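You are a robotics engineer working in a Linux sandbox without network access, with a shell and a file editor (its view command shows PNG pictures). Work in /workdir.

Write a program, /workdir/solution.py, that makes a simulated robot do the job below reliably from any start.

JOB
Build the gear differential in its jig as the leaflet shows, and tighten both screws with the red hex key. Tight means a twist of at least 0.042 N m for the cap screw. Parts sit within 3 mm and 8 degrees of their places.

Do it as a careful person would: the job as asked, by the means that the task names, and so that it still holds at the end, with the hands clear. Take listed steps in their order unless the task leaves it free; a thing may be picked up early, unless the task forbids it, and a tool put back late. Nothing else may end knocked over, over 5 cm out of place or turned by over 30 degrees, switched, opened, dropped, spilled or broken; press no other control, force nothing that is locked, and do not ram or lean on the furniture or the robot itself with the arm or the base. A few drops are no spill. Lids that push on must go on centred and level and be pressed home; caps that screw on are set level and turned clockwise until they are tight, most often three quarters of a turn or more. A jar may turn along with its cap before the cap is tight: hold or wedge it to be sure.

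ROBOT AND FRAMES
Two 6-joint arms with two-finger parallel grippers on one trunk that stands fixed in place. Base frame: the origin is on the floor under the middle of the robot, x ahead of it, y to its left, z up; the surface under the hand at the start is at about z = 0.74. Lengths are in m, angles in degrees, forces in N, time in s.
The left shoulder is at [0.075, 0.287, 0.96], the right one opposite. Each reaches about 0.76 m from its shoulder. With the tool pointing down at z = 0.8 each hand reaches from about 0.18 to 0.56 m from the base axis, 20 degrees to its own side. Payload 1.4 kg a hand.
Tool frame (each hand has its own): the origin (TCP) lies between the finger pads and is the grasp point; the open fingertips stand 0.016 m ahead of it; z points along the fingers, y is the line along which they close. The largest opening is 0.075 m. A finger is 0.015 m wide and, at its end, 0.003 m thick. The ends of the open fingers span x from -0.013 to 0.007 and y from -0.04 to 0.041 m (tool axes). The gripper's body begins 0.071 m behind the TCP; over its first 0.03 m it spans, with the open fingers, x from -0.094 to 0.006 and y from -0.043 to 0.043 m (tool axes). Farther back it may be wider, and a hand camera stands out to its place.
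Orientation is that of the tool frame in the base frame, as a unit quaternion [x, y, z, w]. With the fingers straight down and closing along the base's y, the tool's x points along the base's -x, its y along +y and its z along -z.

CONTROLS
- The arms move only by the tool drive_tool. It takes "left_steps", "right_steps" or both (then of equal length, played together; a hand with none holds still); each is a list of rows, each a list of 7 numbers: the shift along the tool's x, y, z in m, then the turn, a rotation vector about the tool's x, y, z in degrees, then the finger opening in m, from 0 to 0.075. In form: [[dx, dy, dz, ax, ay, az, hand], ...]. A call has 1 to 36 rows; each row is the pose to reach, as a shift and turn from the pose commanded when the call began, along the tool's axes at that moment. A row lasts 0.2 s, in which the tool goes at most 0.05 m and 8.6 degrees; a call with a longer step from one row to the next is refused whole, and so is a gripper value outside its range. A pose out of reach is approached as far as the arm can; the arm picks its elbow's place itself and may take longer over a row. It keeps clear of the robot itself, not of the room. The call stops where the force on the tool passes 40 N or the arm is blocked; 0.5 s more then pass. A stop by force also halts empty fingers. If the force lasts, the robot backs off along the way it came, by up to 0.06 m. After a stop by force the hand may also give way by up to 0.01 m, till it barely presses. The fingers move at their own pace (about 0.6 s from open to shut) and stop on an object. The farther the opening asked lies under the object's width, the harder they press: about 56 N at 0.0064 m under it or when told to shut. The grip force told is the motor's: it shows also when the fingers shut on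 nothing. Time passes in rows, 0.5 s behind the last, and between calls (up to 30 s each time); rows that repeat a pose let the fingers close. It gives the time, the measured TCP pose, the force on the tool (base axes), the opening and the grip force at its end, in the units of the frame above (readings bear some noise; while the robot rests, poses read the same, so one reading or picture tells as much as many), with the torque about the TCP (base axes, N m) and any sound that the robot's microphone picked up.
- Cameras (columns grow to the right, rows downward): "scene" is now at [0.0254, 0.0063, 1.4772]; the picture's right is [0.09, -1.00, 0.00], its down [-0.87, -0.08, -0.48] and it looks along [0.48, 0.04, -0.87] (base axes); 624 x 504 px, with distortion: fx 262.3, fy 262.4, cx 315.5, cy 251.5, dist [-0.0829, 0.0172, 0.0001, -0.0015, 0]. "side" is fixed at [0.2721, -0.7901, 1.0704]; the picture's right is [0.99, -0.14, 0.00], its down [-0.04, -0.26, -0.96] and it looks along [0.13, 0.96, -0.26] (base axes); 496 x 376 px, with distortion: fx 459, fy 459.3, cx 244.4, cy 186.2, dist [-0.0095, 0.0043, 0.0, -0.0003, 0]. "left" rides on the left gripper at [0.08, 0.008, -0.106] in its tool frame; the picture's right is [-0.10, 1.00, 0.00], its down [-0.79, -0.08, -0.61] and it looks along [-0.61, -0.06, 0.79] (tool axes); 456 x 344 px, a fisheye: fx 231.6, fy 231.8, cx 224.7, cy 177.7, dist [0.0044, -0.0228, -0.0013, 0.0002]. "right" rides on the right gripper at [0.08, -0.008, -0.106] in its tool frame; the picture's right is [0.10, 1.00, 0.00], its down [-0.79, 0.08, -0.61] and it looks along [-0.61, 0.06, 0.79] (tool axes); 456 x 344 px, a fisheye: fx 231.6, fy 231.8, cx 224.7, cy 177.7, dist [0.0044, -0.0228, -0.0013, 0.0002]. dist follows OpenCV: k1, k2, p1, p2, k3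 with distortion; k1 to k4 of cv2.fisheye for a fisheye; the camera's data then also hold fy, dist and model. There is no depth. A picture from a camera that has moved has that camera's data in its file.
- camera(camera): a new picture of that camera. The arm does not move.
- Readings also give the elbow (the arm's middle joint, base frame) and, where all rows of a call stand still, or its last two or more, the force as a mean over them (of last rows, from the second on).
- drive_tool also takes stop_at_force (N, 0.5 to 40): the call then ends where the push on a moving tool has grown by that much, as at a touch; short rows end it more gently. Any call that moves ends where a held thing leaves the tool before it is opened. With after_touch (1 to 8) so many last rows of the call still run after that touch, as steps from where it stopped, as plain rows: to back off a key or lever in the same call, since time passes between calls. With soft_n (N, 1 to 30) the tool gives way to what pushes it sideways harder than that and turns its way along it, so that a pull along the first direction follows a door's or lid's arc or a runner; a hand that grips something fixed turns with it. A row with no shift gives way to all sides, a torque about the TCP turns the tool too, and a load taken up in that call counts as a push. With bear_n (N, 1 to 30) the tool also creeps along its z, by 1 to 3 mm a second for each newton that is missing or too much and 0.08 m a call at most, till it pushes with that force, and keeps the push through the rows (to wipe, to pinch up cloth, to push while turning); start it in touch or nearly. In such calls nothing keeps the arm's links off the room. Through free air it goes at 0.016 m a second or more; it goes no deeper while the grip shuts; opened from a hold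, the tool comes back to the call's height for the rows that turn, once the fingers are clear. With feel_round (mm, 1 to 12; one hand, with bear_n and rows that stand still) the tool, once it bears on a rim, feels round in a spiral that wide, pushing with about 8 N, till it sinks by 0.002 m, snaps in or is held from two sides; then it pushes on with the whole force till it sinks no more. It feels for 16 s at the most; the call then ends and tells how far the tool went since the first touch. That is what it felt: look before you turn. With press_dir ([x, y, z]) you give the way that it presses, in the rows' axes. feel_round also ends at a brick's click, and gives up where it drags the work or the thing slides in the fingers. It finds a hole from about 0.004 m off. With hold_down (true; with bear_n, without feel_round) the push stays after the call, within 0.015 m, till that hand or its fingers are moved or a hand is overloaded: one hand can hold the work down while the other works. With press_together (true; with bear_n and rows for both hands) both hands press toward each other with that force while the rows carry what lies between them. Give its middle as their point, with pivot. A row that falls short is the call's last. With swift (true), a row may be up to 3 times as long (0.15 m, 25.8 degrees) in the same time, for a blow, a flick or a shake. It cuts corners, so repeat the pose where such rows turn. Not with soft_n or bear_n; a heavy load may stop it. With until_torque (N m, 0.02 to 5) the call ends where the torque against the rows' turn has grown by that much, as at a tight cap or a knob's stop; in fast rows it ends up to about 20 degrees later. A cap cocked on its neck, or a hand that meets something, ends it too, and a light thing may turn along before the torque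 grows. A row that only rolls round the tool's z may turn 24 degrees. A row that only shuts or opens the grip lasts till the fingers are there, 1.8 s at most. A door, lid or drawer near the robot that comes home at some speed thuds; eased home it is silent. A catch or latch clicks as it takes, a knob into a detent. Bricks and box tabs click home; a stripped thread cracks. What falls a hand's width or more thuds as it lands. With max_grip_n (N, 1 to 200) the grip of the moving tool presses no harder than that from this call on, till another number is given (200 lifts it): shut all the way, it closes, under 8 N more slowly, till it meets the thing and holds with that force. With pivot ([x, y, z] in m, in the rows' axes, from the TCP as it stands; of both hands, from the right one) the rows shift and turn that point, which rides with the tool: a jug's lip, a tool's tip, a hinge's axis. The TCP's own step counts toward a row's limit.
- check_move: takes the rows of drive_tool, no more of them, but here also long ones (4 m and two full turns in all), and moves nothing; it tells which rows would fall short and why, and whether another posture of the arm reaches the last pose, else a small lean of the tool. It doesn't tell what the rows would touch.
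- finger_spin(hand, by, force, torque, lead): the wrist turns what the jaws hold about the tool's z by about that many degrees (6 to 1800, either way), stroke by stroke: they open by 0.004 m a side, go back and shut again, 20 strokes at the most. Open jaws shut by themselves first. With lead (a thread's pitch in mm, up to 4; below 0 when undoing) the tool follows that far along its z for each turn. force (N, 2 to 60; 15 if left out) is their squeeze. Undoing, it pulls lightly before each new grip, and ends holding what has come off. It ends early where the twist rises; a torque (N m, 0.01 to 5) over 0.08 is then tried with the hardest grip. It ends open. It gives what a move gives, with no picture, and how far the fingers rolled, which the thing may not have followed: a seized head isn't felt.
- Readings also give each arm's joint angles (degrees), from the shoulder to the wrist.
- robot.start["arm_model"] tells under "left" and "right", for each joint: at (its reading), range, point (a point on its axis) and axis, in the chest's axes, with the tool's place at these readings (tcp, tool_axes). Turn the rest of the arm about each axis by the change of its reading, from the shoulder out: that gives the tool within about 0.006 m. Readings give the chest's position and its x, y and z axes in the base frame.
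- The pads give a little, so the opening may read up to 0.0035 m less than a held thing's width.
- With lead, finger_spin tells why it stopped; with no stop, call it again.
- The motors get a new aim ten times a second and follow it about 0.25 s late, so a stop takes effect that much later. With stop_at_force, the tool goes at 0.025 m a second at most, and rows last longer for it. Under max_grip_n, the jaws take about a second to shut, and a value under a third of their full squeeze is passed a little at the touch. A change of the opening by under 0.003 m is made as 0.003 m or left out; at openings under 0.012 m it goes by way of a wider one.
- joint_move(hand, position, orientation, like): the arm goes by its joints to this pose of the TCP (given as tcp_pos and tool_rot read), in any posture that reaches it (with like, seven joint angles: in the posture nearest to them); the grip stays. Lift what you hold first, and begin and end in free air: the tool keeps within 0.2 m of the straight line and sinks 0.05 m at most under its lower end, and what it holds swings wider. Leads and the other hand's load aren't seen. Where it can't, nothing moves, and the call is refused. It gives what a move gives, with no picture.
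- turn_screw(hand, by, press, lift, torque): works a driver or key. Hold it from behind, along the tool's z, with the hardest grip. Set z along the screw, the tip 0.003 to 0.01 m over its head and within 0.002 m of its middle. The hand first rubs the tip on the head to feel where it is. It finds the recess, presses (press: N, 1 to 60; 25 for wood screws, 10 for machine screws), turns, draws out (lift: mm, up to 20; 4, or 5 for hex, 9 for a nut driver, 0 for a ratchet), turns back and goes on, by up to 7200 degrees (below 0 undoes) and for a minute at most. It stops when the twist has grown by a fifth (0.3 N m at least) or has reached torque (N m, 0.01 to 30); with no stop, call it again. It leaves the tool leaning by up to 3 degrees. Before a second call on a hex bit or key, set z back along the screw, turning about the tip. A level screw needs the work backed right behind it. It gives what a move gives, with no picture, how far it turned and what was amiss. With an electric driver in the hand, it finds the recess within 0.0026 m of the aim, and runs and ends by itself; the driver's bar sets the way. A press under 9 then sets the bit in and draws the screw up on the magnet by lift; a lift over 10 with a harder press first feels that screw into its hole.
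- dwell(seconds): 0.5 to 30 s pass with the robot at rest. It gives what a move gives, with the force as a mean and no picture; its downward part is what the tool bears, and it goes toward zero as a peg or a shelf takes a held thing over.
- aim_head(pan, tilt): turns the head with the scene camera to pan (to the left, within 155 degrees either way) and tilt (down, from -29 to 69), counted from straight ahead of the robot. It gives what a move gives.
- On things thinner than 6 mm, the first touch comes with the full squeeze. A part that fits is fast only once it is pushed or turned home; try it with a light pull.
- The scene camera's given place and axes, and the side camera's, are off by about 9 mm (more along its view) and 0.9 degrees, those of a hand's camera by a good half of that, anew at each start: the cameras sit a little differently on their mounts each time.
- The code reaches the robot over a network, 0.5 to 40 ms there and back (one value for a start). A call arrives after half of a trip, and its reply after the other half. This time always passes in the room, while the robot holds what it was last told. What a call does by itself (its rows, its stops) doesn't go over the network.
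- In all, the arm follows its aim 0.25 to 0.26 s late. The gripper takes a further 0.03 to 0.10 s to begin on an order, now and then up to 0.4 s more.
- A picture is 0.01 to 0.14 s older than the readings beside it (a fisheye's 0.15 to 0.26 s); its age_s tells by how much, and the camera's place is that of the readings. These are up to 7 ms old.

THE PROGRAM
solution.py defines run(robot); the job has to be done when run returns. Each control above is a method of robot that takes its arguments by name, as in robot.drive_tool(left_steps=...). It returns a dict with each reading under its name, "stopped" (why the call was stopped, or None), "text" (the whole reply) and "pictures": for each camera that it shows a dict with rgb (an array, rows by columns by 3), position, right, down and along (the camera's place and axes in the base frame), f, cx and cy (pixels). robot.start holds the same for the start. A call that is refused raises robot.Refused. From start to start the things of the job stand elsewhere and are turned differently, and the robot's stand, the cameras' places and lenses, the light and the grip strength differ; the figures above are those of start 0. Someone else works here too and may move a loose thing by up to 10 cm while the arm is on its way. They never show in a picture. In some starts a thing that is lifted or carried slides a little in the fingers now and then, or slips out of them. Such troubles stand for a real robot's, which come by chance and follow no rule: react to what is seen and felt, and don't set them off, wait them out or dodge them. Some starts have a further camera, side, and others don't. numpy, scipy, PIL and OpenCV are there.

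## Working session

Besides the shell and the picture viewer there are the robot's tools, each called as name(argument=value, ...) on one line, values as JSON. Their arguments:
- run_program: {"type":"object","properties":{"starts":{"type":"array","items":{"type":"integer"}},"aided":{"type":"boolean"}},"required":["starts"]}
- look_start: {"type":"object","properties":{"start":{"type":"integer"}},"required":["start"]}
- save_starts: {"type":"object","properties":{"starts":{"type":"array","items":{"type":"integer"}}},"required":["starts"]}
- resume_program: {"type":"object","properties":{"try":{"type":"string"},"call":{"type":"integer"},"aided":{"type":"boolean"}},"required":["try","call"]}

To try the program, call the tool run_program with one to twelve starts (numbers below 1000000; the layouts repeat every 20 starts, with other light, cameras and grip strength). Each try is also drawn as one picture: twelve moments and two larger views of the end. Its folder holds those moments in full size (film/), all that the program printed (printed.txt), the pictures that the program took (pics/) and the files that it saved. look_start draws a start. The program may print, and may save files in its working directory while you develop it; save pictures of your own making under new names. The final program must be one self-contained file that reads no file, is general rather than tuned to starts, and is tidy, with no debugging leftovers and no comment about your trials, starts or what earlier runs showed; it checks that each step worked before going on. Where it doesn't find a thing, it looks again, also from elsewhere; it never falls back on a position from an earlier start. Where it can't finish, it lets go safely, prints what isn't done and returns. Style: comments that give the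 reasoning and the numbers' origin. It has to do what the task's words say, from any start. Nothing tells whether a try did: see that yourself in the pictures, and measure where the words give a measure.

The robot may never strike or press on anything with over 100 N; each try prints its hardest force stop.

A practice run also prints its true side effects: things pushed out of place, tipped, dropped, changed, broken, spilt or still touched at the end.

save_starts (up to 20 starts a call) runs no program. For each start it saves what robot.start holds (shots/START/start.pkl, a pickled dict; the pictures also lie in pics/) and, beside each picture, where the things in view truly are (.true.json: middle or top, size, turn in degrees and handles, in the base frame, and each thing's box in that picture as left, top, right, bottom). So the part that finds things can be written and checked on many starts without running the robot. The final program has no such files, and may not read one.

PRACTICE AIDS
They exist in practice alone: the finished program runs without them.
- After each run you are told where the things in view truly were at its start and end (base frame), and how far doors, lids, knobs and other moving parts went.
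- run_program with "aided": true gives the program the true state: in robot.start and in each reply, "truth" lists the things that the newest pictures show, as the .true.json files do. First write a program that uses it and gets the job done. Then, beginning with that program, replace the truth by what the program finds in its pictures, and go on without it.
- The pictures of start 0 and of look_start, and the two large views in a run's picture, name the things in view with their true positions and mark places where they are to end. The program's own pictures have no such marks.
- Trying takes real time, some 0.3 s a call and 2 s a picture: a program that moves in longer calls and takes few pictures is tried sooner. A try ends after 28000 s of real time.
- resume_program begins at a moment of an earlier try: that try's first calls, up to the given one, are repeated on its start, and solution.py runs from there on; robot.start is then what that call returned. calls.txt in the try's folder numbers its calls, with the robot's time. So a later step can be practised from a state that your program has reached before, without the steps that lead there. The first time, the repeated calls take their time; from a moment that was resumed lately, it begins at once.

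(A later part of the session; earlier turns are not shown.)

```bash
cd /workdir; python3 ks.py 037_start103 0 40 | cut -c1-200; ls runs | tail -12
```

```text
plan key right 3.76 [ 7. 28. 104. 48. -10. -79.] [ 7. 28. 103. 51. -10. -79.] 0.029 lean 10 [ 0. 0. -4.] to [ 412. -276. 758.] til
observed [ 5. 3.6 -0.8 3. -4. -0.2] at point [ 3. 2.1 -1. ]
observed [-0.7 -0.1 -0.4 -0.3 0.6 -1.1] at point [-0.3 0. -0.4]
sweep first screw right [491. 311.]
1 a461 h-0.0,-0.0,-1.8 s0.0,1.8 hv0.6,2.0,3.9 OFF -0.8,3.3,0.4 |   
2 a491 h-0.0,-0.0,-1.4 s0.0,0.0 hv0.9,0.8,4.4 OFF -0.5,-0.7,-1.2 |   c 15/-160/0 r 76/-50/0
3 a468 h-0.0,-0.0,-1.4 s0.0,0.0 hv0.9,0.9,4.5 OFF -0.9,-0.2,-2.6 | 1.0,-0.3,-2.5 1.1,-0.4,-2.4 1.8,-0.8,-2.1 -0.1,0.8,-2.0 lag 0.5 c 14/41/0 r 75/134/0
4 a492 h-0.3,-0.1,-1.9 s0.0,0.0 hv0.5,1.0,4.2 OFF -0.3,0.1,0.6 |   c 14/41/0 r 77/-44/3
5 a498 h-0.3,-0.1,-1.3 s0.0,0.0 hv1.0,0.8,2.8 OFF 0.3,0.6,0.3 |   c 14/42/0 r 77/-40/2
6 a486 h-0.3,-0.1,-1.1 s0.0,0.0 hv0.7,0.9,2.8 OFF -0.4,0.5,0.2 |   c 14/42/0 r 76/-51/2
observed [ 2.1 1.2 -0.5 1.1 -1.7 0.2] at point [ 1.3 0.6 -0.6]
observed [-0.3 0. -0.3 -0.1 0.2 -0.4] at point [-0.2 0.1 -0.3]
sweep first screw right [489. 308.]
7 a459 h-0.0,-0.0,-2.1 s0.0,1.8 hv1.2,1.3,4.1 OFF 0.6,2.4,0.0 |   
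8 a492 h-0.0,-0.0,-2.1 s0.0,0.0 hv0.7,0.8,2.7 OFF 0.1,-0.6,-2.2 | 0.9,-0.6,-2.2 0.7,-0.9,-2.3 1.0,-0.6,-1.8 0.7,0.2,-1.9 lag 0.6 c 14/-145/0 r 74/132/0
9 a490 h0.0,-0.2,-2.4 s0.0,0.0 hv0.8,0.7,2.5 OFF 0.3,0.8,0.3 |   c 14/-145/0 r 77/-45/0
10 a496 h0.0,-0.2,-2.1 s0.0,0.0 hv0.8,1.0,4.4 OFF -0.5,-0.2,-1.5 | 0.6,-0.3,-2.9 0.8,-0.5,-2.8 0.9,-0.5,-2.4 -0.5,0.8,-2.3 lag 0.3 c 14/31/0 r 75/130/0
11 a488 h-0.1,-0.2,-2.2 s0.0,0.0 hv0.2,1.5,2.8 OFF -0.8,-0.1,-2.8 | 0.5,-0.1,-2.8 0.6,-0.5,-2.7 0.7,-0.6,-2.1 0.4,-0.1,-2.4 lag 0.3 c 13/-150/0 r 73/130/0
12 a489 h-0.3,-0.3,-2.7 s0.0,0.0 hv0.6,1.0,3.7 OFF -0.0,-0.2,-0.1 |   c 13/-150/0 r 77/-47/0
13 a495 h-0.3,-0.3,-2.7 s0.0,0.0 hv0.9,0.7,2.5 OFF -0.5,-0.0,-1.3 |   c 13/-150/0 r 75/-40/1
14 a483 h-0.3,-0.3,-2.7 s0.0,0.0 hv0.9,0.7,4.2 OFF -0.4,-0.2,-2.5 | 0.7,-0.8,-2.4 0.7,-0.7,-2.8 1.4,-0.8,-2.3 0.2,0.4,-2.1 lag 0.3 c 13/34/0 r 74/131/0
15 a489 h-0.5,-0.4,-3.1 s0.0,0.0 hv0.9,0.7,2.8 OFF -0.1,0.1,-2.5 | 1.0,0.0,-2.4 0.9,-0.7,-2.6 1.3,-0.5,-1.9 0.8,-0.1,-2.0 lag 0.2 c 13/-150/0 r 75/130/0
16 a488 h-0.5,-0.3,-3.6 s0.0,0.0 hv0.8,0.8,4.2 OFF -0.2,-0.2,-1.2 |   c 13/-150/0 r 77/-47/0
17 a494 h-0.5,-0.3,-3.6 s0.0,0.0 hv0.9,0.7,3.9 OFF -0.2,0.0,-1.1 |   c 13/-150/0 r 74/-42/1
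18 a482 h-0.5,-0.3,-3.6 s0.0,0.0 hv0.8,0.8,2.8 OFF -0.6,0.6,-2.4 | 1.1,-0.4,-2.3 1.2,-0.6,-2.3 1.6,-0.7,-2.0 0.4,0.2,-2.0 lag 0.5 c 12/33/0 r 74/131/1
19 a489 h-0.7,-0.2,-4.0 s0.0,0.0 hv0.9,0.7,4.2 OFF -0.3,-0.2,-2.4 | 0.9,-0.5,-2.4 0.8,-0.4,-2.4 1.3,-0.8,-1.9 0.4,0.2,-1.9 lag 0.4 c 12/-150/0 r 75/131/1
20 a489 h-0.7,-0.2,-4.4 s0.0,0.0 hv0.7,1.1,3.6 OFF -0.1,-0.4,-1.3 |   c 12/-148/0 r 75/-46/0
21 a495 h-0.7,-0.2,-4.4 s0.0,0.0 hv0.8,0.9,2.7 OFF -0.3,0.2,-1.1 |   c 12/-148/0 r 74/-42/1
22 a483 h-0.7,-0.2,-4.4 s0.0,0.0 hv1.0,1.0,3.9 OFF -0.6,0.7,-2.2 | 0.7,0.0,-2.5 0.9,-0.6,-2.6 1.5,-0.5,-2.3 -0.2,0.7,-2.1 lag 0.3 c 11/35/0 r 73/131/0
23 a488 h-0.9,-0.0,-4.7 s0.0,0.0 hv0.9,0.8,2.4 OFF 0.3,0.2,-2.6 | 1.3,0.1,-2.6 1.3,-0.2,-2.2 1.5,-0.5,-1.9 0.6,0.6,-1.8 lag 0.5 c 11/-149/0 r 74/131/1
24 a489 h-0.8,0.0,-5.1 s0.0,0.0 hv1.0,0.9,4.3 OFF -0.2,-0.7,-1.6 | 1.1,-0.1,-2.7 1.2,-0.5,-2.5 1.6,-0.8,-2.5 0.6,0.4,-2.4 lag 0.3 c 11/30/0 r 73/131/0
25 a489 h-0.9,-0.2,-5.2 s0.0,0.0 hv0.8,1.0,3.8 OFF -0.2,-0.0,-2.3 | 1.1,-0.0,-2.9 1.2,-0.3,-2.7 1.6,-0.5,-2.3 1.0,0.1,-2.3 lag 0.5 c 10/-140/0 r 73/131/1
26 a489 h-0.9,-0.2,-5.6 s0.0,0.0 hv0.9,0.7,3.7 OFF -0.1,-0.2,-2.4 | 1.1,-0.0,-2.7 2.4,-0.1,-2.6 2.9,0.2,-2.5 3.0,-0.8,-2.0 lag 2.1 c 10/132/0 r 72/-146/0
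=== CHECKPOINT first screw tight call 1011 t 1687.4 real 3616 cpu 230 MB 315
observed [ 0. -0.2 0.4 -0.2 0.1 0.1] at point [ 0.1 -0.1 0.4]
observed [-0.3 -0.1 -0.5 -0.3 0.1 -0.2] at point [-0.3 0. -0.5]
sweep second screw right [483. 304.]
27 a453 h-0.0,-0.0,-1.8 s-0.0,-1.8 hv1.4,1.4,4.9 OFF 0.0,-1.6,0.5 |   
28 a483 h-0.0,-0.0,-1.3 s0.0,0.0 hv0.8,1.0,2.4 OFF -0.4,1.0,-0.1 |   c 15/112/0 r 77/-53/0
29 a460 h-0.0,-0.0,-1.3 s0.0,0.0 hv1.2,0.6,3.7 OFF -0.3,-0.6,-1.1 |   c 15/112/0 r 75/-79/3
30 a437 h-0.0,-0.0,-1.3 s0.0,0.0 hv1.0,1.1,3.2 OFF 0.0,-0.3,-5.6 |   c 15/112/0 r 77/-101/3
observed [ 3.5 2.7 -1.3 1.9 -2.5 0.1] at point [ 2.2 1.7 -1.5]
observed [-0.3 0.2 -0.4 0. 0.2 -0.1] at point [-0.2 0.2 -0.4]
sweep second screw right [483. 304.]
31 a453 h-0.0,-0.0,-1.8 s-0.0,-1.8 hv1.3,1.5,6.0 OFF -0.3,-1.1,0.6 |   
32 a474 h-0.0,-0.0,-1.2 s0.0,0.0 hv0.8,1.1,3.9 OFF -1.1,-0.3,-0.9 |   c 15/111/0 r 77/-66/1
33 a451 h-0.0,-0.0,-1.2 s0.6,0.3 hv0.9,0.9,3.1 OFF 0.5,0.7,-0.1 |   c 15/111/0 r 76/-87/0
34 a428 h-0.0,-0.0,-1.2 s-0.6,-0.3 hv0.9,0.8,4.3 OFF -0.7,0.3,-2.4 | 1.2,-0.7,-2.2 1.0,-0.3,-2.1 1.3,-0.9,-2.2 lag 0.3 c 14/-16/0 r 76/125/0
35 a484 h-0.4,-0.0,-1.5 s0.0,0.0 hv1.0,0.8,2.7 OFF 0.0,0.8,0.4 |   c 14/-16/0 r 76/-52/0
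36 a490 h-0.4,-0.0,-1.1 s0.0,0.0 hv0.9,0.9,3.6 OFF -1.0,-0.4,-2.5 | 0.1,-0.7,-2.4 0.7,-0.0,-2.7 1.0,-0.2,-2.3 0.8,-0.2,-2.5 lag 0.4 c 14/156/0 r 74/125/1
37 a483 h-0.7,-0.1,-1.6 s0.0,0.0 hv0.7,1.0,3.5 OFF -1.0,0.5,-2.3 | 0.4,-0.4,-2.4 0.5,-0.2,-2.6 1.7,-0.1,-2.4 1.6,-0.5,-2.4 lag 0.4 c 14/-28/0 r 75/126/1
38 a484 h-1.0,0.0,-1.9 s0.0,0.0 hv0.8,0.8,3.2 OFF -0.5,-0.0,-2.4 | 0.5,-0.6,-2.5 0.7,-0.4,-2.6 1.7,-0.6,-2.3 1.3,-1.0,-2.3 lag 0.3 c 13/146/0 r 74/125/1
39 a483 h-1.1,0.0,-2.3 s0.0,0.0 hv1.1,0.8,3.9 OFF -0.2,-0.1,-1.1 |   c 13/146/0 r 76/-52/1
036_start95
036_start99
037_start100
037_start102
037_start103
037_start104
037_start106
037_start109
037_start111
037_start113
037_start118
037_start119
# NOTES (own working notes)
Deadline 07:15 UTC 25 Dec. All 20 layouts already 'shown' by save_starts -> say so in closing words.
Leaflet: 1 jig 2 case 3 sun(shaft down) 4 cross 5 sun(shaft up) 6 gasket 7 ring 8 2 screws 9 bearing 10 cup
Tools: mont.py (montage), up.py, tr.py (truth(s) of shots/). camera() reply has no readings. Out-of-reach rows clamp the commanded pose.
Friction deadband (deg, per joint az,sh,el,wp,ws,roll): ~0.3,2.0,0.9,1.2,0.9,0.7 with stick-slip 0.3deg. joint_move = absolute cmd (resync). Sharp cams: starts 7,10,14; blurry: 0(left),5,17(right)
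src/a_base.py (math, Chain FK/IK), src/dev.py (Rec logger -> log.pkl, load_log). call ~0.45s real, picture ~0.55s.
Pictures right after a move are STALE (arm still moving): need ~0.4-0.5 s extra hold/dwell. Link-vs-motor backlash only ~+-0.1deg. Pulses (1 row, amp 1.4-2x band, from centred cmd) give 0.1-0.5deg steps (slope ~0.45); azimuth needs static edge drive. Dither leaves 0.1-0.5deg.
```

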